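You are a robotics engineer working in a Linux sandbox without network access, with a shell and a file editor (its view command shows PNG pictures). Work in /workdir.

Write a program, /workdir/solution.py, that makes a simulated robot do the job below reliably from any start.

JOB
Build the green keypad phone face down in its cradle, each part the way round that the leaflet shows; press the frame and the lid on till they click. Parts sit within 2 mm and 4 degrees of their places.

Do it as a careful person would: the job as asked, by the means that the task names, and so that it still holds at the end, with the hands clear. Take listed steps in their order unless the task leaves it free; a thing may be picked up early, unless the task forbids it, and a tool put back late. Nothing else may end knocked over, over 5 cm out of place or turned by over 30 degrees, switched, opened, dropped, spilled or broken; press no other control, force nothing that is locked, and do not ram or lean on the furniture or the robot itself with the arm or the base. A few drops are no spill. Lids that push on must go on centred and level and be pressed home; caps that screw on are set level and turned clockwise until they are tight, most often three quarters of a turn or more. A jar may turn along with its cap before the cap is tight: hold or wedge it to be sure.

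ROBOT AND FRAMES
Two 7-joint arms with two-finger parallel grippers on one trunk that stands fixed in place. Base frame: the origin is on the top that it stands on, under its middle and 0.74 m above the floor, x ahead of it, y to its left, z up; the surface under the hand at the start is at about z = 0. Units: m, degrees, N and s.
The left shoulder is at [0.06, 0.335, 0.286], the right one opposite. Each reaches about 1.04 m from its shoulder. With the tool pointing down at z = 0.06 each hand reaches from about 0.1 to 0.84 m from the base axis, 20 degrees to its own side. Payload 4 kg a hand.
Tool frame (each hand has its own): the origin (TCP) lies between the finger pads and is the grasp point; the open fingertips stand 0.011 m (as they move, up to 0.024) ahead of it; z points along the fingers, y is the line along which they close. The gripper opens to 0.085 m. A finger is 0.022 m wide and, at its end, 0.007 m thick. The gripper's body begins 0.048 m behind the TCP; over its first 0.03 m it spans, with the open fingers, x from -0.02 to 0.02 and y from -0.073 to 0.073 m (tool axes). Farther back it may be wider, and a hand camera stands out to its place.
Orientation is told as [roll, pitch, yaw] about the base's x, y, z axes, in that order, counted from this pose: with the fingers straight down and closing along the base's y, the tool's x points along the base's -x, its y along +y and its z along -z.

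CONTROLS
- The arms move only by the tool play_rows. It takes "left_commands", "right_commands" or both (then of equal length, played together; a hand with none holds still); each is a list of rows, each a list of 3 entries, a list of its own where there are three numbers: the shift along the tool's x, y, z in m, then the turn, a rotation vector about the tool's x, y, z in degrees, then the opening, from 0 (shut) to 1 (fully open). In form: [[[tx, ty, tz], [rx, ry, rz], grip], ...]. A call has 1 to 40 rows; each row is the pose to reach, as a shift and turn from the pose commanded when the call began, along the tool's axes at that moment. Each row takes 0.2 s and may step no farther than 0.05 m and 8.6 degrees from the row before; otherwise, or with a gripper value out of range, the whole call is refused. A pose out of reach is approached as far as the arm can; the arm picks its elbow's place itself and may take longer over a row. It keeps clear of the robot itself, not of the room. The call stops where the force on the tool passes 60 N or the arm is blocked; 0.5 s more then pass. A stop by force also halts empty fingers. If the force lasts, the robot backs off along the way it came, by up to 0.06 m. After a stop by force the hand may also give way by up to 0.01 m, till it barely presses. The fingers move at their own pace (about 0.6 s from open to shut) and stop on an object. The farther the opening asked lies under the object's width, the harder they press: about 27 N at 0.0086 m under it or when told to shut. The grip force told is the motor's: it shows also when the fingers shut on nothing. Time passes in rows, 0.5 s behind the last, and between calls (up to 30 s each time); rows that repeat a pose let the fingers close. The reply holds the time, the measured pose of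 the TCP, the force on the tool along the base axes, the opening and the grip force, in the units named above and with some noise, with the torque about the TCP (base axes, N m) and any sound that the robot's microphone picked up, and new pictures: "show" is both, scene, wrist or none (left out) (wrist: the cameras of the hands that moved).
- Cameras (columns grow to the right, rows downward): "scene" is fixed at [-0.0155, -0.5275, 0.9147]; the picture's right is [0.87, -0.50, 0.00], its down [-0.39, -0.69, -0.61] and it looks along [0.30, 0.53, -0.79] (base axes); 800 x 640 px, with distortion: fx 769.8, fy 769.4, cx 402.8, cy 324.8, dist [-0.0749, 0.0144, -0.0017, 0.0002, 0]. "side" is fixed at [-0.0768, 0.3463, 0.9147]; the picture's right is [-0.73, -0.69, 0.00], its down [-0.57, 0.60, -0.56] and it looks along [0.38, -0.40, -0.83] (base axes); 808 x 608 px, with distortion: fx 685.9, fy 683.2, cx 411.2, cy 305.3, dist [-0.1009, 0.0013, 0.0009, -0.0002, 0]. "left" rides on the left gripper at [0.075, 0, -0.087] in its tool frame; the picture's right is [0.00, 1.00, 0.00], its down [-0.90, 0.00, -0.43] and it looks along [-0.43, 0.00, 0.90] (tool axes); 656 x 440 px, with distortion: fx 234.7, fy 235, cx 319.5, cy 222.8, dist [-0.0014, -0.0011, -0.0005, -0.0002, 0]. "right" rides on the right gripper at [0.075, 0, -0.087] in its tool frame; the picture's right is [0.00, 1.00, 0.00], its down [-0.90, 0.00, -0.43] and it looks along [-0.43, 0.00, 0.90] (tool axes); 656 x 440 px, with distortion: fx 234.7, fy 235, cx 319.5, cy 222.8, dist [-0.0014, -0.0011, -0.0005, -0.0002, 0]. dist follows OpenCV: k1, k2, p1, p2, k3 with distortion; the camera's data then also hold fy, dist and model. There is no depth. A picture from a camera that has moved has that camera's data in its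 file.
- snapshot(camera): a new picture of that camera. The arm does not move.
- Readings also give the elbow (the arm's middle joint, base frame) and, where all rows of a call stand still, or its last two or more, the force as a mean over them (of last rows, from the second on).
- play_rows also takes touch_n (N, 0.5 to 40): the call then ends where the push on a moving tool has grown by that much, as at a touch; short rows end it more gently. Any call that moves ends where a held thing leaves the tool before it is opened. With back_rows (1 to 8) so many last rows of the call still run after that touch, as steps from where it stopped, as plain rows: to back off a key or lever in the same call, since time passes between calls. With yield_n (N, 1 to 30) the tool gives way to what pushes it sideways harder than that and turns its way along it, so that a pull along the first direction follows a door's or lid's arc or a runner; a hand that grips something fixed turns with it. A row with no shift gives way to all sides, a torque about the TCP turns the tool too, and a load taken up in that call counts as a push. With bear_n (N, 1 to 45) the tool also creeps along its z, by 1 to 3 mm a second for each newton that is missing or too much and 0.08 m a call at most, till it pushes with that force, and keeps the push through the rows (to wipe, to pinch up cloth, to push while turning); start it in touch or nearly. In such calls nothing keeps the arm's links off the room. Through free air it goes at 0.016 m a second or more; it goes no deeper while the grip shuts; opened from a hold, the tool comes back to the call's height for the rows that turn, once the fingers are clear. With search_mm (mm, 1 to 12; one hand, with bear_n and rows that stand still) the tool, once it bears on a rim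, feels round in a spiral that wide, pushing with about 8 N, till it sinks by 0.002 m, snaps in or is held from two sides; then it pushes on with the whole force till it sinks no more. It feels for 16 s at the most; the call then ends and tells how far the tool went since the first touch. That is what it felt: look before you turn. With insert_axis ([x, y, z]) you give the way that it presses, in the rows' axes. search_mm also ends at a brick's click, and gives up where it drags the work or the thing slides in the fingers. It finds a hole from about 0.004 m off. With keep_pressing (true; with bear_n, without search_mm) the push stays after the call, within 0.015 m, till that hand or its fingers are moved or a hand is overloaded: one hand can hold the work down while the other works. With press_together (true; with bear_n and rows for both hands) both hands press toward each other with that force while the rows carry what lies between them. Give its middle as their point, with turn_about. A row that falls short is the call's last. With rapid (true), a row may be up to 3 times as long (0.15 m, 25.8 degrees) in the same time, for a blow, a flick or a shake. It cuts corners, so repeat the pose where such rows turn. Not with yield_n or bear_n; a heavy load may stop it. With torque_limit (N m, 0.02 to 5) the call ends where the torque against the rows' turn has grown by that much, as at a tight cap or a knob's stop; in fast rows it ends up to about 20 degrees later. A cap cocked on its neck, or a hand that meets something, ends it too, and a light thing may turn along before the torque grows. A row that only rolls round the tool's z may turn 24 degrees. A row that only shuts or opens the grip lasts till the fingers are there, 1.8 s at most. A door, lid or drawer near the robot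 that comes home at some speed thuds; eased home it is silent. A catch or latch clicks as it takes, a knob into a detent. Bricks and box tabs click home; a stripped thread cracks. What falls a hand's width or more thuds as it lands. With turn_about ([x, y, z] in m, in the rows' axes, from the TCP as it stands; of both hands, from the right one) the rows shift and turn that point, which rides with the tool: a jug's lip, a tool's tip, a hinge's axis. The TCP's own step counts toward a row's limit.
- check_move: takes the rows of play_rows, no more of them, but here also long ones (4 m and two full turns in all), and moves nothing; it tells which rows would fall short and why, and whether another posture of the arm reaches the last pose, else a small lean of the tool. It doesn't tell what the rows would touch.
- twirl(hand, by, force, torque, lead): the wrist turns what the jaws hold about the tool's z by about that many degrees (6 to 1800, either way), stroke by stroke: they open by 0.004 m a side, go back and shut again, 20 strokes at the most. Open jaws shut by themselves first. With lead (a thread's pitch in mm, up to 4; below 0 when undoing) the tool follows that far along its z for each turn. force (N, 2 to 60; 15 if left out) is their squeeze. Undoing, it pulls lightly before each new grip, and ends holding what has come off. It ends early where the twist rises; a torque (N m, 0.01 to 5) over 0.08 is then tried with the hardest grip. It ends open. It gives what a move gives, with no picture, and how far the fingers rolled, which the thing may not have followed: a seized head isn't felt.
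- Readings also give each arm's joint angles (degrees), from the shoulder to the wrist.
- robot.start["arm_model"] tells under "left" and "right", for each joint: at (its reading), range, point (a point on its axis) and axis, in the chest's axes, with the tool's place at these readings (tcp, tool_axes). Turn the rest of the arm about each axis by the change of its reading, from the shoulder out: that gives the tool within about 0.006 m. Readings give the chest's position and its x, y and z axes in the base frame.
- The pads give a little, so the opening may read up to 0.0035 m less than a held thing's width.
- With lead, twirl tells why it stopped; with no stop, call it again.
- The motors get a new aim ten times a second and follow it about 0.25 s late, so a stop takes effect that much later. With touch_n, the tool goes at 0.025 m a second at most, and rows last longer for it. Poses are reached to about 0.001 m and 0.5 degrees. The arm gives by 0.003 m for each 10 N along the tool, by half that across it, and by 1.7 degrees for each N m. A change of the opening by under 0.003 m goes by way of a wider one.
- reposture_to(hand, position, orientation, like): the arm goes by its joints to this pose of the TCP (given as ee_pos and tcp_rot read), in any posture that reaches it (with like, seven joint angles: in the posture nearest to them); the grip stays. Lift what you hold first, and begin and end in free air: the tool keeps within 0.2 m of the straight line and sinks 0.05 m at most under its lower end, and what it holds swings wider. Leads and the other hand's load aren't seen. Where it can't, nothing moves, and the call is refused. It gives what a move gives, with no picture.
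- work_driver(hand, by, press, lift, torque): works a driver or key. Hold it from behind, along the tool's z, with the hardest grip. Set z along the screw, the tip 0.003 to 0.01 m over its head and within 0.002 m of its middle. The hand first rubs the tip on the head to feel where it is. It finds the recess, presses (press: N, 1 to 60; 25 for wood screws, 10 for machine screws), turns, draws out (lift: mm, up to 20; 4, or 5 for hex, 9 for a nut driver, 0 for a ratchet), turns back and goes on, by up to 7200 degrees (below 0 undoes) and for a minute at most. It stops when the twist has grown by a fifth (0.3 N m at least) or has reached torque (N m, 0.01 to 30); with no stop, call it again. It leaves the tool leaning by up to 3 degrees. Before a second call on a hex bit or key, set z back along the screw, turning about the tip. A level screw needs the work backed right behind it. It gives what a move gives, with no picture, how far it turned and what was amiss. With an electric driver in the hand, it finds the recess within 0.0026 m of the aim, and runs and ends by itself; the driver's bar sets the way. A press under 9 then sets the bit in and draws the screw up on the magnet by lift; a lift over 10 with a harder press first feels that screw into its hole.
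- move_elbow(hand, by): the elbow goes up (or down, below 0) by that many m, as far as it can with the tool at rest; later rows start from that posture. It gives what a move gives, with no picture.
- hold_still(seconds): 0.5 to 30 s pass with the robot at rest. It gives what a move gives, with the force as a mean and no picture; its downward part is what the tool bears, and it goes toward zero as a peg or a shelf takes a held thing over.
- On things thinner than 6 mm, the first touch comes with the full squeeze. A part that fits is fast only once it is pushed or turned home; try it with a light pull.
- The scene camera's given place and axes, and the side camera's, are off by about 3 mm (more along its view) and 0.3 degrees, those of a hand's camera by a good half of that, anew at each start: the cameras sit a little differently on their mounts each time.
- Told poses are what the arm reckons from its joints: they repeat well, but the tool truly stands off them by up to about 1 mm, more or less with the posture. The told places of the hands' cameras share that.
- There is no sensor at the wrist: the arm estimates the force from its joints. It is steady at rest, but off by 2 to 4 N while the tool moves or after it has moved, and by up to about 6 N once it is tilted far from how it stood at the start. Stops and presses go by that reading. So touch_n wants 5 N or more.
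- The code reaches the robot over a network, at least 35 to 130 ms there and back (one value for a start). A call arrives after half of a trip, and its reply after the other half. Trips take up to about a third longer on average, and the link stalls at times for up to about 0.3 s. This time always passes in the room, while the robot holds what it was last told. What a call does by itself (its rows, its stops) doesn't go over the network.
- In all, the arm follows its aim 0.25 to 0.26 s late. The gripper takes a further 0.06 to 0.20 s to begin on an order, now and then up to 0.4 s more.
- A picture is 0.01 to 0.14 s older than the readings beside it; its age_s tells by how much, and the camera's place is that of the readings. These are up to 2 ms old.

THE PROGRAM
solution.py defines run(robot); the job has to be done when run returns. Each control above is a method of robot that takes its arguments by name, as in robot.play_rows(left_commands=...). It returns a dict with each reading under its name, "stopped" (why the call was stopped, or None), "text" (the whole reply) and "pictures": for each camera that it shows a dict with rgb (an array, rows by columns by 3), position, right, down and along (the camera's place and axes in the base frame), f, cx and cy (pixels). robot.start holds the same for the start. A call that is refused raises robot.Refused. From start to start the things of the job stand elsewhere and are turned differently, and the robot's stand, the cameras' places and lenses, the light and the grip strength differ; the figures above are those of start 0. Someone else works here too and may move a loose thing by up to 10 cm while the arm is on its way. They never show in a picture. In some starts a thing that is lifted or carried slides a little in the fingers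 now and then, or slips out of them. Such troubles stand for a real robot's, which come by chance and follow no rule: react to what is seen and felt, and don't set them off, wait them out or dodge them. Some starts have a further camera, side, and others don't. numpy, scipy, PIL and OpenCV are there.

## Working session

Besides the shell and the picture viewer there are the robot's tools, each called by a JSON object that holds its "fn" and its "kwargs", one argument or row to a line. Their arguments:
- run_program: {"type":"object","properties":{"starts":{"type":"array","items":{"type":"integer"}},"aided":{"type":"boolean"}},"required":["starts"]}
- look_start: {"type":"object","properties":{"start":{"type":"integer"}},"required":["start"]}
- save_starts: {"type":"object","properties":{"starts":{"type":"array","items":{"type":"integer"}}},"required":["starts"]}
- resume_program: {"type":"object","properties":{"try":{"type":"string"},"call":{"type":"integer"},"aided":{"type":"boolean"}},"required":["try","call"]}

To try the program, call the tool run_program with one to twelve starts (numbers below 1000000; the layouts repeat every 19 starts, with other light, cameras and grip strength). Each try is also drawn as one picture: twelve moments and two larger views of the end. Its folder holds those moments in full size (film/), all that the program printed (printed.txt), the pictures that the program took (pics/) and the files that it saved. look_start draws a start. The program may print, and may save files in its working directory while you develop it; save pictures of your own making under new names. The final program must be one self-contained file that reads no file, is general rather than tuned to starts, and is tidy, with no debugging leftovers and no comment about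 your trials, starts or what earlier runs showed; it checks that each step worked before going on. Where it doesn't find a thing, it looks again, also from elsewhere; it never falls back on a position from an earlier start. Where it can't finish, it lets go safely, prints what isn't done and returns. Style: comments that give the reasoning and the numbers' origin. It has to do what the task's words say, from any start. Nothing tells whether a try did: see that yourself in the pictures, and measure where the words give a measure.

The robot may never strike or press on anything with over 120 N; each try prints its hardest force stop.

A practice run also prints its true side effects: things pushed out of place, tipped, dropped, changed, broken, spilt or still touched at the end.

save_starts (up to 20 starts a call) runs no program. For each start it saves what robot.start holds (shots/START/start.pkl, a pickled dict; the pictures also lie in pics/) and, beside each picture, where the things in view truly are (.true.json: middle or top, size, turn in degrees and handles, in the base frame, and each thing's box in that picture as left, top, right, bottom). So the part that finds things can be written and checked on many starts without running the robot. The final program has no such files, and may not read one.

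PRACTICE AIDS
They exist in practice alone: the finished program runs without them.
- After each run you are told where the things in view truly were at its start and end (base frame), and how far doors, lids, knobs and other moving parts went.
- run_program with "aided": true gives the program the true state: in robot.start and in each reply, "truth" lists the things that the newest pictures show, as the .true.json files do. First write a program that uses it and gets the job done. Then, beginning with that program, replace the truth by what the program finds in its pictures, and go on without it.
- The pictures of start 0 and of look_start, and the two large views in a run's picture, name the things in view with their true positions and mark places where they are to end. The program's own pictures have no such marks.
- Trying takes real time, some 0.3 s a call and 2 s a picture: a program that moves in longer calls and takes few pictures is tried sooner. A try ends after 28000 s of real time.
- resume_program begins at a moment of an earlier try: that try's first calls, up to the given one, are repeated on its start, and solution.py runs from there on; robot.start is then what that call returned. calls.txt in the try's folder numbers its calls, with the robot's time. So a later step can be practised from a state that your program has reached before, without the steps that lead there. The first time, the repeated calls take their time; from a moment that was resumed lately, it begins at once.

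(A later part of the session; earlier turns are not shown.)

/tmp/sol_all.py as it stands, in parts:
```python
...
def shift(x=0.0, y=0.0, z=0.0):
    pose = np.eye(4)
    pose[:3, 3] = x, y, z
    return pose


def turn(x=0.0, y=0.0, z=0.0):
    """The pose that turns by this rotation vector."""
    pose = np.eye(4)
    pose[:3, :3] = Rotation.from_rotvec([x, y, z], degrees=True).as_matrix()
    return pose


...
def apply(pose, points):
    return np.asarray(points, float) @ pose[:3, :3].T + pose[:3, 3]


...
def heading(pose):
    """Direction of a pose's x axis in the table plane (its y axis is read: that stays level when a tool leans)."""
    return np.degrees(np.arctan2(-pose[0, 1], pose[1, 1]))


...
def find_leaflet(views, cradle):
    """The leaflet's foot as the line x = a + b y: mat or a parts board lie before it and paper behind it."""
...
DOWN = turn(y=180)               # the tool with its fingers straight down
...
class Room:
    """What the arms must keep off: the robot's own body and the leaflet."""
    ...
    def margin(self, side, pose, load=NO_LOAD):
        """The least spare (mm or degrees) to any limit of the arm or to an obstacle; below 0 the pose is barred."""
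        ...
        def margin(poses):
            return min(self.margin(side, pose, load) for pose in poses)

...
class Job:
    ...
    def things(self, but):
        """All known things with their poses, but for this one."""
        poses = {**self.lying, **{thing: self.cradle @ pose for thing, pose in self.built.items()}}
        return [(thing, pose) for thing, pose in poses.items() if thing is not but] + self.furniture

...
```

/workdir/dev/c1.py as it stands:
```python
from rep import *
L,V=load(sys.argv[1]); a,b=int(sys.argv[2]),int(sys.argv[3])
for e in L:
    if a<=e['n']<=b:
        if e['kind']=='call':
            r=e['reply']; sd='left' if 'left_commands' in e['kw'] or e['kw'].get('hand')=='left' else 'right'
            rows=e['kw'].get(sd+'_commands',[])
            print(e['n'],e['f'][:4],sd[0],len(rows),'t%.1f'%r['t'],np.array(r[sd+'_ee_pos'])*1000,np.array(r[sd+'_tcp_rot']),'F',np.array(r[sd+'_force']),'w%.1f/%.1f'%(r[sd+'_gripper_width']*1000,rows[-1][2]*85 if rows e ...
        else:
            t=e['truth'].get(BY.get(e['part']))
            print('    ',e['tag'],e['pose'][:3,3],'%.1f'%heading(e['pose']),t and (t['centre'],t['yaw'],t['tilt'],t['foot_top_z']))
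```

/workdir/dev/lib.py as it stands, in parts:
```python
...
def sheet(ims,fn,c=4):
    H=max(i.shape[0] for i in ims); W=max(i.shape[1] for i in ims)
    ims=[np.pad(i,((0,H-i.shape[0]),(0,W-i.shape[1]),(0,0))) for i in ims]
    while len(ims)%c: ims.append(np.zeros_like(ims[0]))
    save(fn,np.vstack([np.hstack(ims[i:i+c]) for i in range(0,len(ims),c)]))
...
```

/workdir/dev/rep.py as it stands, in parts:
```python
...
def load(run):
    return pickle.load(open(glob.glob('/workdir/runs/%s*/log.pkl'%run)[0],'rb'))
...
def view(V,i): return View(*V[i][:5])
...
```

```bash
cd /workdir/dev; python c1.py 027_start107 280 345 | cut -c1-170; python rep.py 027_start202 camera motor | cut -c1-170;  python rep.py 027_start207 shell | cut -c1-170
```

```text
280 play r 16 t349.1 [165.4 -364.6 34.0] [0.2 35.1 -6.3] F [0.2 -1.3 -0.6] w14.8/15.0 0.1 stopped in row 14 (right hand): the force on the tool change 
     ground [159.4 -364.5 14.8] -6.2 ([0.16, -0.365, 0.018], -97.0, 0, [0.015, 0.021])
281 play r 5 t350.7 [165.3 -365.6 43.7] [0.2 35.1 -5.8] F [-0.5 -2.2 -1.8] w14.8/15.0 0.0  
282 play r 4 t352.1 [165.1 -364.8 43.4] [0.2 35.1 -5.8] F [0.5 -3.2 -2.0] w14.8/15.0 0.1  
283 play r 4 t353.4 [165.9 -365.3 43.7] [0.2 35.1 -5.8] F [0.6 -1.4 -1.2] w14.8/15.0 0.0  
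284 play r 2 t354.6 [165.8 -365.3 43.7] [0.2 35.1 -5.8] F [0.8 -1.3 -1.5] w7.6/8.2 0.0  
285 play r 2 t356.0 [165.8 -365.3 43.7] [0.2 35.1 -5.8] F [0.4 -1.3 -1.4] w7.2/4.0 7.4  
     closed [159.5 -364.5 14.7] -5.9 ([0.16, -0.365, 0.018], -94.0, 3, [0.015, 0.021])
286 play r 2 t361.8 [165.9 -365.3 43.7] [0.2 35.1 -5.8] F [0.4 -1.1 -1.6] w7.2/0.5 6.7  
287 play r 5 t363.3 [165.6 -364.9 67.0] [0.2 35.1 -5.8] F [0.9 -0.8 -1.5] w7.2/0.5 6.8  
     held [159.3 -364.2 38.2] -5.9 ([0.16, -0.365, 0.042], -95.0, 3, [0.038, 0.045])
289 play r 14 t366.8 [383.7 -133.9 64.4] [-0.1 35.0 -0.4] F [-0.1 -1.7 -2.1] w7.2/0.5 7.1  
     held [377.4 -133.9 35.7] -0.3 ([0.378, -0.134, 0.039], -89.0, 3, [0.036, 0.042])
     cradle [350.1 -120.3 12.6] -0.0 None
     base [350.5 -120.0 17.1] -0.3 ([0.35, -0.12, 0.022], -90.0, 0, [0.017, 0.028])
291 play r 1 t367.7 [382.9 -135.0 57.4] [0.0 35.0 -0.4] F [-0.4 -0.5 -1.8] w7.2/0.5 7.0  
     held [376.6 -135.0 28.9] -0.4 ([0.377, -0.135, 0.032], -89.0, 3, [0.029, 0.035])
     cradle [349.7 -120.0 12.5] 0.0 None
     base [350.0 -119.7 17.1] -0.2 ([0.35, -0.12, 0.022], -90.0, 0, [0.017, 0.028])
293 play r 4 t369.1 [382.2 -134.2 55.1] [0.0 35.0 -0.4] F [-1.3 -0.9 -1.0] w7.2/0.5 6.7  
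294 play r 4 t370.5 [382.5 -134.6 54.8] [0.0 35.0 -0.4] F [-1.0 -1.6 -1.3] w7.2/0.5 6.5  
295 play r 4 t371.9 [382.7 -134.6 55.4] [0.0 35.0 -0.4] F [-0.7 -1.7 -2.4] w7.2/0.5 6.4  
296 play r 4 t373.2 [382.4 -134.7 55.3] [0.0 35.0 -0.4] F [1.0 -1.6 -1.9] w7.2/0.5 6.4  
     over [376.1 -134.7 26.8] -0.4 ([0.376, -0.135, 0.03], -89.0, 3, [0.027, 0.033])
297 play r 8 t375.5 [382.3 -134.8 51.8] [0.0 35.0 -0.4] F [0.4 -1.7 -0.5] w7.2/0.5 6.9 stopped in row 8 (right hand): the force on the tool changed 
     down [376.0 -134.8 23.3] -0.4 ([0.376, -0.135, 0.026], -89.0, 1, [0.023, 0.03])
298 play r 2 t376.5 [382.3 -134.8 51.7] [0.0 35.0 -0.4] F [0.4 -1.4 -2.2] w9.4/9.7 0.0  
299 play r 3 t377.6 [382.5 -134.7 60.9] [0.0 34.9 -0.4] F [0.7 -2.1 -2.4] w9.4/9.7 0.1  
300 play r 1 t379.0 [382.6 -134.8 60.8] [0.0 34.9 -0.4] F [0.6 -2.3 -2.1] w85.3/85.0 0.1  
302 play r 2 t380.0 [382.2 -85.3 60.6] [-0.1 35.0 -0.4] F [0.2 -1.7 -1.0] w85.3/85.0 0.0  
     cradle [350.0 -120.1 12.7] -0.1 None
     base [350.3 -119.6 17.2] -0.3 ([0.35, -0.12, 0.022], -90.0, 0, [0.017, 0.028])
     seated [376.1 -134.8 24.9] -0.0 ([0.376, -0.135, 0.026], -89.0, 0, [0.023, 0.029])
304 play r 5 t381.7 [376.1 -135.0 64.5] [0.0 0.1 -0.2] F [-1.4 1.0 0.1] w0.0/0.0 18.1  
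305 play r 1 t382.4 [376.2 -134.8 60.1] [0.0 0.2 -0.2] F [-0.6 1.0 -0.4] w0.0/0.0 18.1  
306 play r 12 t385.2 [375.7 -135.1 53.3] [0.0 0.2 -0.2] F [-0.6 0.0 0.9] w0.0/0.0 13.0 stopped in row 11 (right hand): the force on the tool change 
     touch [375.7 -135.1 53.3] -0.2 ([0.376, -0.135, 0.026], -90.0, 0, [0.023, 0.029])
307 play r 3 t386.4 [376.3 -135.0 62.8] [0.0 0.2 -0.3] F [-0.3 -0.3 -2.0] w0.0/0.0 18.6  
308 play r 1 t388.1 [376.2 -135.0 62.5] [0.0 0.2 -0.3] F [-0.5 -0.1 -2.0] w85.0/85.0 0.0  
310 play r 2 t389.1 [431.6 -135.7 63.0] [0.0 0.4 -0.3] F [-0.9 -0.2 -0.5] w85.0/85.0 0.1  
     cradle [349.4 -120.1 12.2] -0.1 None
     base [349.7 -119.7 16.7] -0.3 ([0.35, -0.12, 0.022], -90.0, 0, [0.017, 0.028])
     seated [375.8 -134.8 23.3] 0.2 ([0.376, -0.135, 0.026], -90.0, 0, [0.023, 0.029])
312 play r 18 t393.8 [446.3 -471.7 172.7] [0.1 0.4 -117.1] F [-0.9 0.1 -1.3] w85.0/85.0 0.0  
313 play r 18 t397.9 [149.7 -720.1 198.9] [-0.3 0.0 102.6] F [0.8 1.1 -1.4] w85.0/85.0 0.0  
314 move r 0 t399.7 [150.2 -720.1 198.7] [-0.2 0.0 102.9] F [-0.7 -0.1 -1.0] w85.0/-1.0 0.0  
315 play l 18 t404.8 [390.3 98.3 200.3] [0.3 0.0 -103.0] F [0.2 2.0 1.0] w85.3/85.0 0.1  
316 play l 18 t408.9 [331.6 31.0 115.8] [-0.1 0.5 130.3] F [2.8 -0.1 2.7] w85.3/85.0 0.1  
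317 play l 18 t413.2 [219.2 -324.6 77.6] [-0.5 4.8 75.0] F [0.1 1.2 -1.0] w85.3/85.0 0.0  
318 play l 2 t414.9 [218.6 -325.6 78.1] [-0.5 4.9 75.0] F [0.0 2.0 -0.5] w85.3/85.0 0.0  
320 play l 2 t416.2 [207.1 -369.0 77.7] [-0.3 4.9 75.0] F [2.4 0.4 -1.2] w85.3/85.0 0.0  
     measure [204.6 -370.1 16.0] -6.3 ([0.205, -0.37, 0.018], -97.0, 0, [0.015, 0.021])
322 play l 2 t417.5 [206.1 -369.6 79.6] [-0.3 5.0 83.5] F [1.9 1.1 -3.4] w85.3/85.0 0.1  
323 play l 2 t418.4 [206.0 -369.4 79.1] [-0.3 5.0 83.5] F [1.5 1.2 -3.3] w85.3/85.0 0.0  
324 play l 2 t419.4 [204.5 -369.5 78.6] [-0.3 5.0 83.5] F [1.8 1.2 -2.9] w85.3/85.0 0.1  
325 play l 3 t421.0 [204.3 -369.9 51.1] [-0.3 4.9 83.9] F [3.0 1.5 -0.3] w18.7/19.0 0.1  
     last [204.6 -370.5 16.1] -6.4 ([0.205, -0.37, 0.018], -97.0, 0, [0.015, 0.021])
327 play l 1 t421.9 [204.3 -369.9 51.2] [-0.3 4.9 83.9] F [2.8 1.6 -0.3] w18.7/19.0 0.1  
328 play l 16 t425.4 [204.4 -369.8 33.5] [-0.2 4.9 83.9] F [1.8 0.8 3.1] w18.7/19.0 0.4 stopped in row 15 (left hand): the force on the tool changed 
     ground [204.6 -370.5 16.1] -6.4 ([0.205, -0.37, 0.018], -97.0, 0, [0.015, 0.021])
329 play l 5 t427.0 [204.4 -370.9 42.3] [-0.2 4.9 83.4] F [2.2 0.9 -0.2] w18.7/19.0 0.0  
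330 play l 4 t428.3 [205.3 -370.1 43.1] [-0.2 4.9 83.4] F [1.4 1.0 -0.4] w18.7/19.0 0.1  
331 play l 4 t429.7 [205.1 -370.1 43.4] [-0.2 4.9 83.4] F [1.2 1.5 -0.4] w18.7/19.0 0.0  
332 play l 4 t431.0 [204.5 -370.3 42.7] [-0.2 4.9 83.4] F [1.4 1.5 -0.9] w18.7/19.0 0.0  
333 play l 4 t432.4 [204.2 -369.8 42.6] [-0.2 4.9 83.4] F [1.4 1.4 -1.3] w18.7/19.0 0.0  
334 play l 2 t433.5 [204.7 -369.9 43.1] [0.3 5.0 83.4] F [1.4 2.1 -1.2] w11.5/12.2 0.1  
335 play l 2 t434.5 [204.7 -369.9 43.2] [0.2 5.0 83.4] F [1.6 1.6 -0.8] w10.8/8.0 6.8  
     closed [204.7 -370.1 15.3] -6.4 ([0.205, -0.37, 0.018], -96.0, 1, [0.015, 0.022])
336 play l 2 t435.9 [204.9 -370.0 46.1] [0.2 5.0 83.4] F [1.8 0.2 0.1] w3.2/4.5 0.1 stopped in row 2 (left hand): the held thing left the tool;  
337 play l 5 t437.4 [205.2 -370.5 68.8] [0.2 5.0 83.4] F [0.6 2.6 0.4] w3.2/4.5 0.0  
     held [204.8 -380.1 35.7] -6.7 ([0.206, -0.37, 0.018], -101.0, 0, [0.015, 0.021])
339 play l 10 t440.1 [399.9 -119.8 66.3] [-0.1 5.1 89.9] F [-0.5 2.1 -0.1] w3.2/4.5 0.0  
     trouble [399.9 -119.8 66.3] 89.9 ([0.206, -0.37, 0.018], -101.0, 0, [0.015, 0.021])
340 play l 2 t441.4 [399.6 -119.8 66.1] [-0.1 5.0 89.9] F [-0.2 2.3 0.1] w8.3/9.2 0.0  
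341 play l 1 t442.2 [399.6 -119.8 66.1] [-0.1 5.0 89.9] F [-0.1 2.2 0.1] w8.3/9.2 0.0  
342 play l 16 t446.0 [340.6 360.5 126.3] [9.8 0.0 89.7] F [0.9 1.7 -0.4] w85.0/85.0 0.1  
343 play l 2 t446.9 [341.0 359.9 125.9] [9.9 -0.1 89.7] F [0.8 1.1 -0.9] w85.0/85.0 0.1  
344 play l 2 t447.9 [340.0 359.7 125.1] [9.9 -0.1 90.2] F [-0.2 1.7 -0.5] w85.0/85.0 0.0  
== 027_start202
22 l survey   motor 0.09 0.00 [-0.3 2.0 0.0 0.0 0.0 7.0] z 15-21 t0
22 l survey  camera 0.16 0.00 [1.1 1.0 0.0 0.0 0.0 -8.0] z 15-21 t0
284 r measure  motor 0.01 0.93 [-0.9 0.8 0.6 -0.0 0.0 0.3] z 15-21 t0
288 r last     motor 0.00 0.95 [-0.5 0.9 0.5 -0.0 0.0 -0.1] z 15-21 t0
290 r ground   motor -7.77 0.00 [-0.5 0.9 0.5 -0.0 0.0 -0.1] z 15-21 t0
293 r closed   motor 7.20 13.40 [-0.4 -0.0 -0.3 0.0 0.0 1.7] z 15-22 t5
295 r held     motor 0.00 1.00 [-0.5 -0.0 -2.2 0.3 -0.2 1.8] z 39-45 t5 in tool [-11.9 -0.0 28.5]
298 r held     motor 0.00 0.89 [-0.2 0.0 -2.4 0.3 -0.3 2.2] z 39-45 t4 in tool [-12.0 -0.0 28.5]
302 r held     motor 0.00 0.84 [-0.2 -0.2 -2.0 -0.2 0.2 1.7] z 31-37 t4 in tool [-12.0 -0.0 28.6]
307 r over     motor 0.00 0.00 [-0.3 -0.2 -1.8 -0.2 0.2 1.7] z 29-36 t4 seat [0.3 -0.6 3.0 -0.3 0.2 -0.1]
308 r down     motor -3.35 -0.00 [-0.5 0.1 -2.1 -0.2 0.2 1.8] z 23-30 t4 seat [0.1 -0.3 -3.3 -0.3 0.2 -0.0]
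314 r seated   motor 0.00 0.88 [-1.0 0.6 1.6 -0.0 0.1 1.2] z 23-29 t0 seat [-0.2 -0.1 0.5 -0.0 0.0 -0.8]
317 r touch    motor -1.41 0.47 [-0.7 1.1 29.9 1.1 -179.7 0.0] z 23-29 t0
322 r seated   motor 0.00 0.99 [-1.5 0.6 0.8 0.2 0.3 -0.0] z 23-29 t0 seat [-0.2 -0.2 0.5 0.0 0.0 -1.1]
336 l measure camera 0.12 0.87 [-0.6 -0.1 -0.6 0.0 -0.0 -1.3] z 15-21 t0
340 l last    camera 0.00 0.93 [-0.2 0.3 -0.5 0.1 -0.1 -0.1] z 15-21 t0
342 l ground  camera -6.94 0.00 [-0.2 0.3 -0.5 0.1 -0.1 -0.1] z 15-21 t0
347 l closed  camera 10.80 10.50 [-0.2 0.2 -0.5 0.2 -0.1 0.6] z 15-22 t1
350 l held    camera 0.00 0.69 [0.6 -0.0 0.4 0.0 -0.3 0.6] z 38-45 t1 in tool [-2.0 -0.2 27.8]
353 l held    camera 0.00 0.66 [0.0 -0.1 -0.3 0.6 0.2 -0.0] z 36-43 t1 in tool [-1.5 0.2 27.9]
355 l held    camera 0.00 0.55 [-0.4 -0.9 0.5 0.1 0.2 0.5] z 29-36 t0 in tool [-1.5 0.2 27.9]
357 l trouble camera 0.00 0.00 [1.3 -0.0 32.7 -0.8 -175.0 -0.3] z 23-30 t0
377 r survey  camera 0.00 0.00 [1.3 1.8 -1.0 0.0 0.0 -8.5] z 23-30 t0
382 r measure camera 0.03 0.93 [1.1 0.8 0.8 0.1 0.2 -1.1] z 23-30 t0
389 r seated  camera 0.00 0.93 [0.6 0.6 0.2 0.0 -0.1 -0.9] z 23-30 t0 seat [-0.6 -0.4 -0.4 0.0 0.1 -0.0]
392 r touch   camera -0.45 -0.39 [-0.5 0.0 30.3 1.6 179.8 -0.2] z 23-30 t0
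397 r seated  camera 0.00 0.95 [0.4 0.6 -0.1 -0.0 0.0 0.3] z 23-30 t0 seat [-0.7 -0.4 -0.7 -0.0 0.2 1.2]
== 027_start207
21 l survey   shell 0.02 0.00 [2.2 -1.2 0.0 0.0 0.0 -1.0] z 15-24 t0
30 r measure  shell 0.02 0.80 [0.8 -0.2 -0.1 -0.1 -0.7 0.2] z 15-24 t0
34 r last     shell 0.00 0.87 [0.8 -0.1 0.0 -0.1 -0.8 0.3] z 15-24 t0
36 r ground   shell -7.61 0.00 [0.8 -0.1 0.0 -0.1 -0.8 0.3] z 15-23 t0
41 r closed   shell 54.00 8.20 [0.5 -0.1 -0.6 -0.1 -0.6 0.2] z 15-24 t0
44 r held     shell 0.00 0.93 [0.4 -0.2 -0.3 -0.2 -0.8 0.3] z 40-49 t0 in tool [0.4 -0.1 20.9]
45 r trouble  shell 0.00 0.00 [-28.1 -10.1 59.4 -179.8 -0.9 -0.9] z 0-36 t12
74 l survey   shell 0.00 0.00 [-2.5 -0.1 8.0 0.0 0.0 0.0] z 0-36 t12
78 l measure  shell 0.14 0.89 [-0.7 -0.7 14.3 1.0 11.2 -0.4] z 0-36 t12
81 l last     shell 0.00 0.92 [-0.4 -0.4 14.2 0.8 11.6 -0.3] z 0-36 t12
83 l ground   shell -5.71 0.00 [-0.4 -0.4 14.2 0.8 11.6 -0.3] z 0-35 t12
87 l closed   shell 54.00 7.90 [-0.4 -0.4 14.2 0.8 11.6 -0.3] z 0-36 t12
90 l held     shell 0.00 0.89 [0.4 0.1 14.7 1.1 11.4 -0.4] z 36-72 t12 in tool [-0.3 -0.1 21.3]
92 l held     shell 0.00 0.84 [0.8 -0.8 1.6 -0.4 -0.0 0.2] z 24-35 t1 in tool [-0.3 0.0 21.3]
94 l held     shell 0.00 0.84 [0.7 -0.9 1.3 -0.1 -0.3 0.4] z 17-27 t1 in tool [-0.3 0.1 21.4]
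96 l over     shell 0.00 0.00 [0.3 -0.8 1.1 -0.1 -0.3 0.4] z 16-26 t1 seat [0.0 -0.1 4.9 -0.1 -0.2 0.3]
97 l down     shell 0.65 0.00 [0.9 -1.2 0.8 -0.1 -0.4 0.4] z 12-21 t0 seat [0.7 -0.5 0.6 -0.1 -0.3 0.3]
105 l seated   shell 0.00 0.80 [0.6 -0.7 0.4 0.1 -0.9 0.0] z 12-21 t0 seat [0.7 -0.1 0.7 0.0 -0.7 -0.0]
110 l touch    shell -0.01 0.71 [22.7 -0.4 25.4 -179.8 -0.0 -0.2] z 12-21 t0
115 l seated   shell 0.00 0.89 [0.9 -0.6 0.6 0.0 -0.7 0.0] z 12-21 t0 seat [0.3 -0.2 0.4 0.0 -0.4 0.0]
136 l base     shell 0.00 0.66 [-0.2 -1.7 0.3 0.0 -0.1 0.1] z 12-21 t0
138 l base     shell 0.00 0.78 [0.1 -1.8 0.2 0.1 -0.2 0.2] z 12-21 t0
149 l base     shell 0.00 0.73 [0.2 -1.8 -0.1 -0.1 0.1 0.1] z 12-21 t0
158 l base     shell 0.00 0.77 [-0.1 -1.7 0.1 -0.0 -0.0 0.1] z 12-21 t0
166 l base     shell 0.00 0.77 [0.0 -2.0 0.0 -0.0 -0.1 0.1] z 12-21 t0
189 r base     shell 0.00 0.75 [1.1 -1.0 -0.4 -0.0 -0.1 0.2] z 12-21 t0
191 r base     shell 0.00 0.77 [1.2 -0.5 -0.0 -0.0 -0.1 0.2] z 12-21 t0
202 r base     shell 0.00 0.79 [0.5 -0.7 -0.6 -0.1 -0.2 0.1] z 12-21 t0
210 r base     shell 0.00 0.82 [0.5 -0.6 -0.4 0.1 -0.3 0.1] z 12-21 t0
229 r base     shell 0.00 0.90 [0.5 -0.7 -0.7 -0.0 -0.3 0.0] z 12-21 t0
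231 r base     shell 0.00 0.84 [0.9 -0.9 -0.3 0.1 -0.3 0.3] z 12-21 t0
239 r base     shell 0.00 0.60 [1.1 -0.3 -0.4 0.1 -0.3 -0.1] z 12-21 t0
247 r base     shell 0.00 0.67 [0.3 -0.4 -0.2 -0.1 -0.3 -0.1] z 12-21 t0
265 r base     shell 0.00 0.50 [0.7 -0.3 -0.2 -0.0 -0.0 0.8] z 12-21 t0
267 r base     shell 0.00 0.00 [1.5 -0.8 -0.2 -0.0 -0.2 0.3] z 12-21 t0
278 r base     shell 0.00 0.74 [0.8 -0.7 -0.3 -0.1 -0.2 0.7] z 12-21 t0
286 r base     shell 0.00 0.77 [0.9 -0.4 -0.2 -0.0 -0.3 0.5] z 12-21 t0
305 r base     shell 0.00 0.00 [0.6 -0.6 -0.2 -0.0 -0.1 0.4] z 12-21 t0
307 r base     shell 0.00 0.00 [0.4 -0.4 -0.1 -0.0 -0.2 0.5] z 12-21 t0
316 r base     shell 0.00 0.00 [0.5 -0.5 -0.3 0.0 -0.3 0.5] z 12-21 t0
327 r base     shell 0.00 0.00 [0.6 -0.4 -0.1 0.1 -0.3 0.5] z 12-21 t0
```

```bash
cd /workdir/dev; python c1.py 027_start202 344 358 | cut -c1-200; python - <<'E'
from rep import *
def P(p,r): return shift(*p)@turn(z=r[2])@turn(y=r[1])@turn(x=r[0])@DOWN
L,V=load('027_start107')
C={e['n']:e for e in L if e['kind']=='call'}
for n in range(328,338):
    if n in C: print(n,C[n]['reply']['left_joint angles'],C[n]['reply']['left_elbow'])
print(C[336]['reply']['text'][-300:], C[336]['kw'])
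views=[view(V,i) for i in range(len(V)) if i<20 and V[i][4] is not None]
n=[e for e in L if e['kind']=='note'][0]
vs=[v for v in (view(V,i) for i in range(14)) ]
vs=vs[4:8]+vs[11:14]
foot=find_leaflet(vs,n['cradle']); print(foot)
R=Room(); R.leaflet_foot=foot[1:]; T=Room(); T.leaflet_foot=(454.7+0.158*206.9,0.158)
r=C[310]['reply']; p0=P(np.array(r['right_ee_pos'])*1000,r['right_tcp_rot'])
for row in C[312]['kw']['right_commands']:
    p=p0@shift(*np.array(row[0])*1000)@turn(*row[1]); print(p[:3,3],'%.0f'%heading(p),'%.1f %.1f'%(R.margin('right',p),T.margin('right',p)))
E
```

```text
344 play l 4 t466.2 [205.5 -370.0 42.5] [-0.3 4.9 83.6] F [0.6 -0.7 0.0] w18.8/19.0 0.0  
345 play l 4 t467.7 [204.6 -369.4 42.3] [-0.3 4.9 83.6] F [0.5 -0.6 0.0] w18.8/19.0 0.0  
346 play l 2 t468.9 [204.6 -369.4 42.7] [-0.3 4.9 83.6] F [0.5 -0.8 0.5] w12.0/12.2 0.3  
347 play l 2 t469.9 [204.7 -369.4 42.8] [-0.3 4.9 83.6] F [0.8 -0.8 0.8] w10.8/8.0 10.5  
     closed [204.8 -369.7 14.5] -6.4 ([0.205, -0.37, 0.018], -97.0, 1, [0.015, 0.022])
348 play l 2 t471.3 [204.6 -369.4 42.8] [-0.3 4.9 83.6] F [0.7 -0.8 0.4] w10.8/4.5 25.5  
349 play l 5 t473.1 [204.3 -369.6 66.2] [-0.3 5.0 83.6] F [0.5 0.2 0.0] w10.8/4.5 26.2  
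     held [204.6 -370.1 38.4] -6.4 ([0.204, -0.37, 0.041], -97.0, 1, [0.038, 0.045])
351 play l 11 t476.1 [398.4 -118.0 63.7] [0.2 4.5 90.0] F [-0.2 0.2 0.3] w10.8/4.5 25.6  
352 play l 2 t477.2 [398.3 -118.4 63.7] [0.2 4.5 90.0] F [-0.1 0.3 0.2] w10.8/4.5 26.1  
     held [398.0 -119.1 35.7] -0.0 ([0.398, -0.119, 0.039], -90.0, 1, [0.036, 0.043])
     cradle [349.8 -120.8 11.8] 0.1 None
     base [350.3 -120.3 16.3] 0.4 ([0.35, -0.12, 0.022], -90.0, 0, [0.017, 0.028])
354 play l 1 t478.2 [399.9 -119.0 57.4] [0.2 5.0 90.5] F [-0.1 0.4 0.7] w10.8/4.5 25.6  
     held [399.6 -119.9 29.5] 0.5 ([0.4, -0.119, 0.033], -90.0, 0, [0.029, 0.036])
     cradle [349.8 -120.9 12.4] 0.0 None
     base [350.4 -120.5 16.9] 0.4 ([0.35, -0.12, 0.022], -90.0, 0, [0.017, 0.028])
356 play l 4 t479.8 [400.0 -118.8 55.8] [0.2 5.0 90.5] F [0.4 0.6 0.7] w3.6/4.5 0.0  
357 play l 2 t480.6 [400.0 -118.7 55.7] [0.2 5.0 90.5] F [0.3 0.6 0.7] w3.6/4.5 0.0 stopped in row 1 (left hand): the held thing left the tool;  
     trouble [400.0 -118.7 55.7] 90.5 ([0.4, -0.12, 0.027], -89.0, 0, [0.023, 0.03])
358 play l 2 t481.8 [400.0 -118.7 55.7] [0.2 5.0 90.5] F [0.4 0.6 0.7] w9.7/9.6 0.1  
328 [67.3, 73.0, -39.5, 39.1, 38.6, 71.3, 4.4] [0.2209, -0.038, 0.4128]
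329 [67.5, 72.5, -39.6, 38.3, 38.3, 72.4, 5.3] [0.2189, -0.0371, 0.4162]
330 [67.4, 72.4, -39.5, 38.5, 38.2, 72.4, 5.3] [0.2198, -0.0371, 0.4171]
331 [67.5, 72.4, -39.4, 38.4, 38.1, 72.4, 5.3] [0.2187, -0.0371, 0.4169]
332 [67.5, 72.4, -39.4, 38.6, 38.1, 72.3, 5.2] [0.2187, -0.0371, 0.4169]
333 [67.5, 72.3, -39.3, 38.8, 38.0, 72.1, 5.1] [0.219, -0.0361, 0.4179]
334 [67.2, 72.4, -39.6, 38.6, 37.7, 72.3, 5.5] [0.221, -0.036, 0.4171]
335 [67.2, 72.3, -39.6, 38.6, 37.7, 72.3, 5.5] [0.221, -0.036, 0.4171]
336 [67.3, 72.3, -39.6, 38.1, 37.7, 72.8, 5.7] [0.22, -0.036, 0.418]
337 [67.5, 70.8, -39.7, 37.0, 37.0, 75.0, 6.2] [0.218, -0.033, 0.428]
ht_elbow: [0.0521, -0.476, 0.6801]
left joints allow a turn about the tool's z of: [70.0, -200.0]
chest position: [0.0, -0.0, 0.2856]
chest axes: [[1.0, 0.0, 0.0], [0.0, 1.0, 0.0], [0.0, 0.0, 1.0]]
stopped in row 2 (left hand): the held thing left the tool; the commanded pose is now the measured one {'left_commands': [[[5.684341886080802e-17, 0.0, 3.552713678800501e-18], [-2.102340844313522e-17, -7.430943241480243e-17, -2.1810091838634383e-17], 0.052941176470588235], [[5.684341886080802e-17, 0.0, 3.552713678800501e-18], [-2.102340844313522e-17, -7.430943241480243e-17, -2.1810091838634383e-17], 0.052941176470588235]], 'show': 'none'}
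(np.float32(0.72783273), np.float64(490.20000000000005), np.float64(0.16000000000000042))
[431.7 -135.7 92.2] -0 56.5 54.5
[431.8 -135.7 121.4] -0 73.6 71.6
[431.9 -135.7 150.5] -0 90.0 88.8
[441.7 -156.9 152.0] -8 84.3 82.3
[450.3 -178.6 153.5] -16 72.9 70.9
[457.6 -200.6 154.9] -24 61.7 59.7
[463.7 -223.0 156.4] -31 51.5 49.5
[468.6 -245.7 157.9] -39 42.5 40.6
[472.2 -268.6 159.3] -47 34.7 32.8
[474.5 -291.6 160.8] -55 28.3 26.4
[475.5 -314.7 162.3] -63 23.1 21.4
[475.2 -337.8 163.8] -70 19.4 17.7
[473.7 -360.7 165.3] -78 17.2 15.5
[470.8 -383.6 166.8] -86 16.4 14.8
[466.7 -406.1 168.3] -94 17.2 15.5
[461.4 -428.4 169.8] -101 19.4 17.8
[454.9 -450.3 171.3] -109 23.1 21.6
[447.1 -471.8 172.8] -117 28.3 26.8
```

```bash
cd /workdir/dev; rm -f ../out/a.png; python - <<'E'
from rep import *
import json,r1
for r in ('027_start107','027_start202'):
  L,V=load(r); last=None
  for e in L:
    if e['kind']=='note':
        t=e['truth'].get('keypad phone leaflet')
        if t and t.get('call')!=last and 200<e['n']<345: last=t.get('call'); print(r,e['n'],e['tag'],e['part'],last,t['centre'])
ims=[]
for k in (12,0):
  s=pickle.load(open('/workdir/shots/%d/start.pkl'%k,'rb')); T=r1.things(k); t=T['keypad phone leaflet']; print(t)
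  for cam in ('scene','side'):
    if cam not in s['pictures']: continue
    p=s['pictures'][cam]; im=np.ascontiguousarray(p['rgb']).copy()
    R=np.array([p['right'],p['down'],p['along']]); K=np.array([[p['f'],0,p['cx']],[0,p.get('fy',p['f']),p['cy']],[0,0,1]])
    Pz=shift(t['centre'][0]*1000,t['centre'][1]*1000)@turn(z=t['yaw']+90)
    pts=apply(Pz,[(-96.5,-210,0),(-96.5,210,0),(96.5,210,265),(96.5,-210,265)])/1000
    px=cv2.projectPoints((pts-p['position'])@R.T,np.zeros(3),np.zeros(3),K,np.array(p.get('dist',np.zeros(5)),float))[0].reshape(-1,2)
    cv2.polylines(im,[px.round().astype(np.int32)],True,(255,0,0),1); ims.append(im)
sheet(ims,'/workdir/out/a.png',2)
E
```

```text
027_start107 204 closed logic board 204 [0.55, -0.222, 0.133]
027_start107 207 held logic board 207 [0.55, -0.222, 0.133]
027_start107 209 held logic board 209 [0.55, -0.222, 0.133]
027_start107 211 held logic board 211 [0.55, -0.222, 0.133]
027_start107 212 over logic board 212 [0.55, -0.222, 0.133]
027_start107 218 cradle cradle 218 [0.55, -0.222, 0.133]
027_start107 221 touch logic board 221 [0.55, -0.222, 0.133]
027_start107 226 cradle cradle 226 [0.55, -0.222, 0.133]
027_start107 245 held middle frame 245 [0.55, -0.222, 0.133]
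027_start107 247 held middle frame 247 [0.55, -0.222, 0.133]
027_start107 252 over middle frame 252 [0.55, -0.222, 0.133]
027_start107 258 cradle cradle 258 [0.55, -0.222, 0.133]
027_start107 261 touch middle frame 261 [0.55, -0.222, 0.133]
027_start107 262 press middle frame 262 [0.55, -0.222, 0.133]
027_start107 269 cradle cradle 269 [0.55, -0.222, 0.133]
027_start107 275 measure vibration motor 275 [0.55, -0.222, 0.133]
027_start107 278 last vibration motor 278 [0.55, -0.222, 0.133]
027_start107 280 ground vibration motor 280 [0.55, -0.222, 0.133]
027_start107 285 closed vibration motor 285 [0.55, -0.222, 0.133]
027_start107 288 held vibration motor 288 [0.55, -0.222, 0.133]
027_start107 290 held vibration motor 290 [0.55, -0.222, 0.133]
027_start107 292 held vibration motor 292 [0.55, -0.222, 0.133]
027_start107 296 over vibration motor 296 [0.55, -0.222, 0.133]
027_start107 297 down vibration motor 297 [0.55, -0.222, 0.133]
027_start107 303 cradle cradle 303 [0.55, -0.222, 0.133]
027_start107 306 touch vibration motor 306 [0.55, -0.222, 0.133]
027_start107 311 cradle cradle 311 [0.55, -0.222, 0.133]
027_start107 321 measure square camera 312 [0.554, -0.227, 0.133]
027_start107 339 trouble square camera 339 [0.554, -0.227, 0.133]
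027_start202 201 last logic board 201 [0.55, -0.222, 0.133]
027_start202 203 ground logic board 203 [0.55, -0.222, 0.133]
027_start202 207 closed logic board 207 [0.55, -0.222, 0.133]
027_start202 209 held logic board 209 [0.55, -0.222, 0.133]
027_start202 213 held logic board 213 [0.55, -0.222, 0.133]
027_start202 215 held logic board 215 [0.55, -0.222, 0.133]
027_start202 216 over logic board 216 [0.55, -0.222, 0.133]
027_start202 217 down logic board 217 [0.55, -0.222, 0.133]
027_start202 223 cradle cradle 223 [0.55, -0.222, 0.133]
027_start202 226 touch logic board 226 [0.55, -0.222, 0.133]
027_start202 231 cradle cradle 231 [0.55, -0.222, 0.133]
027_start202 255 held middle frame 255 [0.55, -0.222, 0.133]
027_start202 257 held middle frame 257 [0.55, -0.222, 0.133]
027_start202 260 over middle frame 260 [0.55, -0.222, 0.133]
027_start202 261 down middle frame 261 [0.55, -0.222, 0.133]
027_start202 267 cradle cradle 267 [0.55, -0.222, 0.133]
027_start202 271 touch middle frame 271 [0.55, -0.222, 0.133]
027_start202 272 press middle frame 272 [0.55, -0.222, 0.133]
027_start202 279 cradle cradle 279 [0.55, -0.222, 0.133]
027_start202 284 measure vibration motor 284 [0.55, -0.222, 0.133]
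027_start202 288 last vibration motor 288 [0.55, -0.222, 0.133]
027_start202 290 ground vibration motor 290 [0.55, -0.222, 0.133]
027_start202 293 closed vibration motor 293 [0.55, -0.222, 0.133]
027_start202 295 held vibration motor 295 [0.55, -0.222, 0.133]
027_start202 298 held vibration motor 298 [0.55, -0.222, 0.133]
027_start202 302 held vibration motor 302 [0.55, -0.222, 0.133]
027_start202 307 over vibration motor 307 [0.55, -0.222, 0.133]
027_start202 308 down vibration motor 308 [0.55, -0.222, 0.133]
027_start202 314 cradle cradle 314 [0.55, -0.222, 0.133]
027_start202 317 touch vibration motor 317 [0.55, -0.222, 0.133]
027_start202 322 cradle cradle 322 [0.55, -0.222, 0.133]
027_start202 336 measure square camera 336 [0.553, -0.226, 0.133]
027_start202 340 last square camera 340 [0.553, -0.226, 0.133]
027_start202 342 ground square camera 342 [0.553, -0.226, 0.133]
{'name': 'keypad phone leaflet', 'centre': [0.55, -0.222, 0.133], 'size': [0.42, 0.193, 0.265], 'yaw': -99.0, 'tilt': 0, 'foot_top_z': [0.0, 0.265], 'box': [-23, 196, 331, 456]}
{'name': 'keypad phone leaflet', 'centre': [0.611, 0.026, 0.133], 'size': [0.42, 0.193, 0.265], 'yaw': -90.0, 'tilt': 0, 'foot_top_z': [0.0, 0.265], 'box': [-23, 174, 369, 456]}
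```

View /workdir/out/a.png

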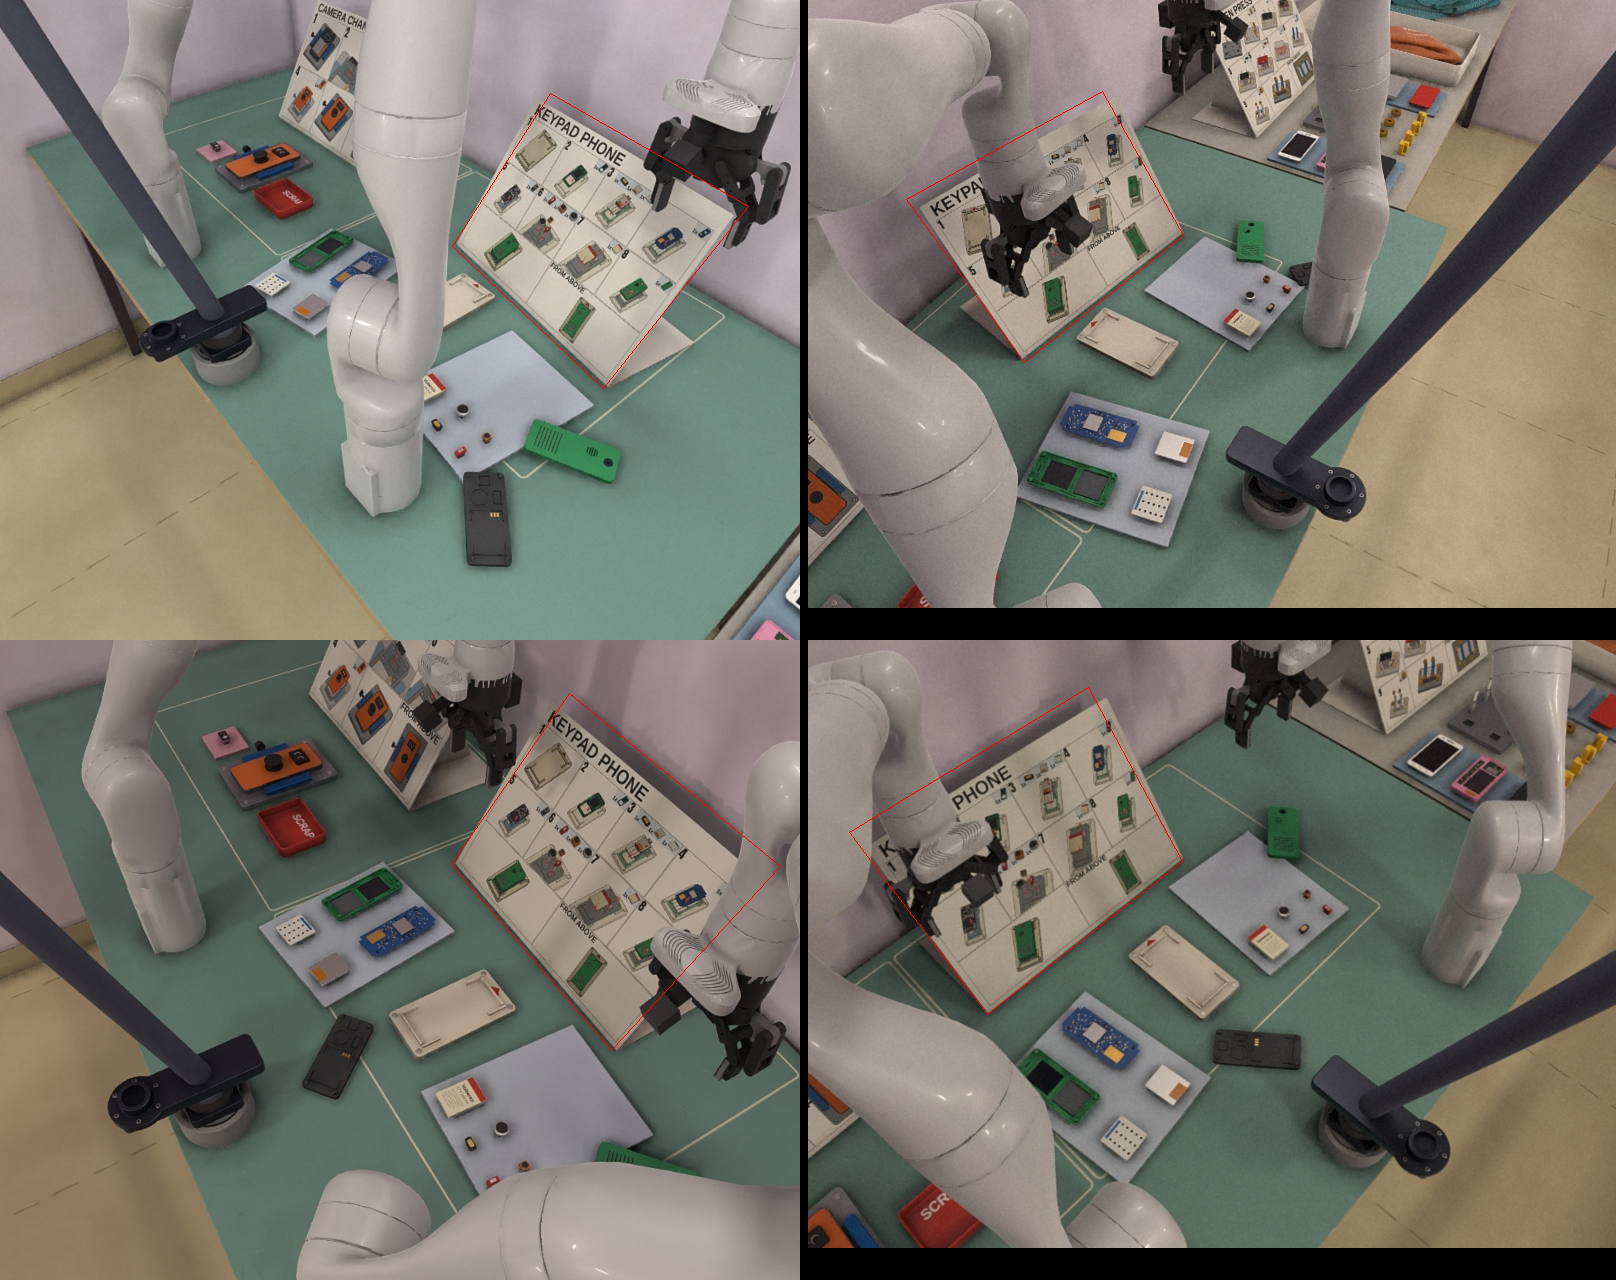

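```bash
cd /workdir/dev; rm -f ../out/a.png; python - <<'E'
from rep import *
import json,r1
ims=[]
for k,cam,sg in ((0,'scene',1),(0,'side',-1),(12,'scene',1),(12,'side',1)):
    s=pickle.load(open('/workdir/shots/%d/start.pkl'%k,'rb')); T=r1.things(k); t=T['keypad phone leaflet']
    p=s['pictures'][cam]; im=np.ascontiguousarray(p['rgb']).copy()
    R=np.array([p['right'],p['down'],p['along']]); K=np.array([[p['f'],0,p['cx']],[0,p.get('fy',p['f']),p['cy']],[0,0,1]])
    Pz=shift(t['centre'][0]*1000,t['centre'][1]*1000)@turn(z=t['yaw']+90)
    def pr(pts): return cv2.projectPoints((apply(Pz,pts)/1000-p['position'])@R.T,np.zeros(3),np.zeros(3),K,np.array(p.get('dist',np.zeros(5)),float))[0].reshape(-1,2)
    c=pr([(60,sg*210,265)])[0].astype(int); S=6
    crop=cv2.resize(im[c[1]-40:c[1]+40,c[0]-40:c[0]+40],None,fx=S,fy=S,interpolation=cv2.INTER_CUBIC)
    for d in range(110,200,20):
        for z in (245,265):
            q=(pr([(d-96.5,sg*210,z)])[0]-c+40.5)*S; cv2.circle(crop,tuple(q.astype(int)),3,(255,0,0) if z==265 else (0,0,255),-1); cv2.putText(crop,str(d),tuple(q.astype(int)+5),0,0.4,(255,0,0))
    ims.append(crop)
sheet(ims,'/workdir/out/a.png',2)
E
```

```text
(no output)
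```

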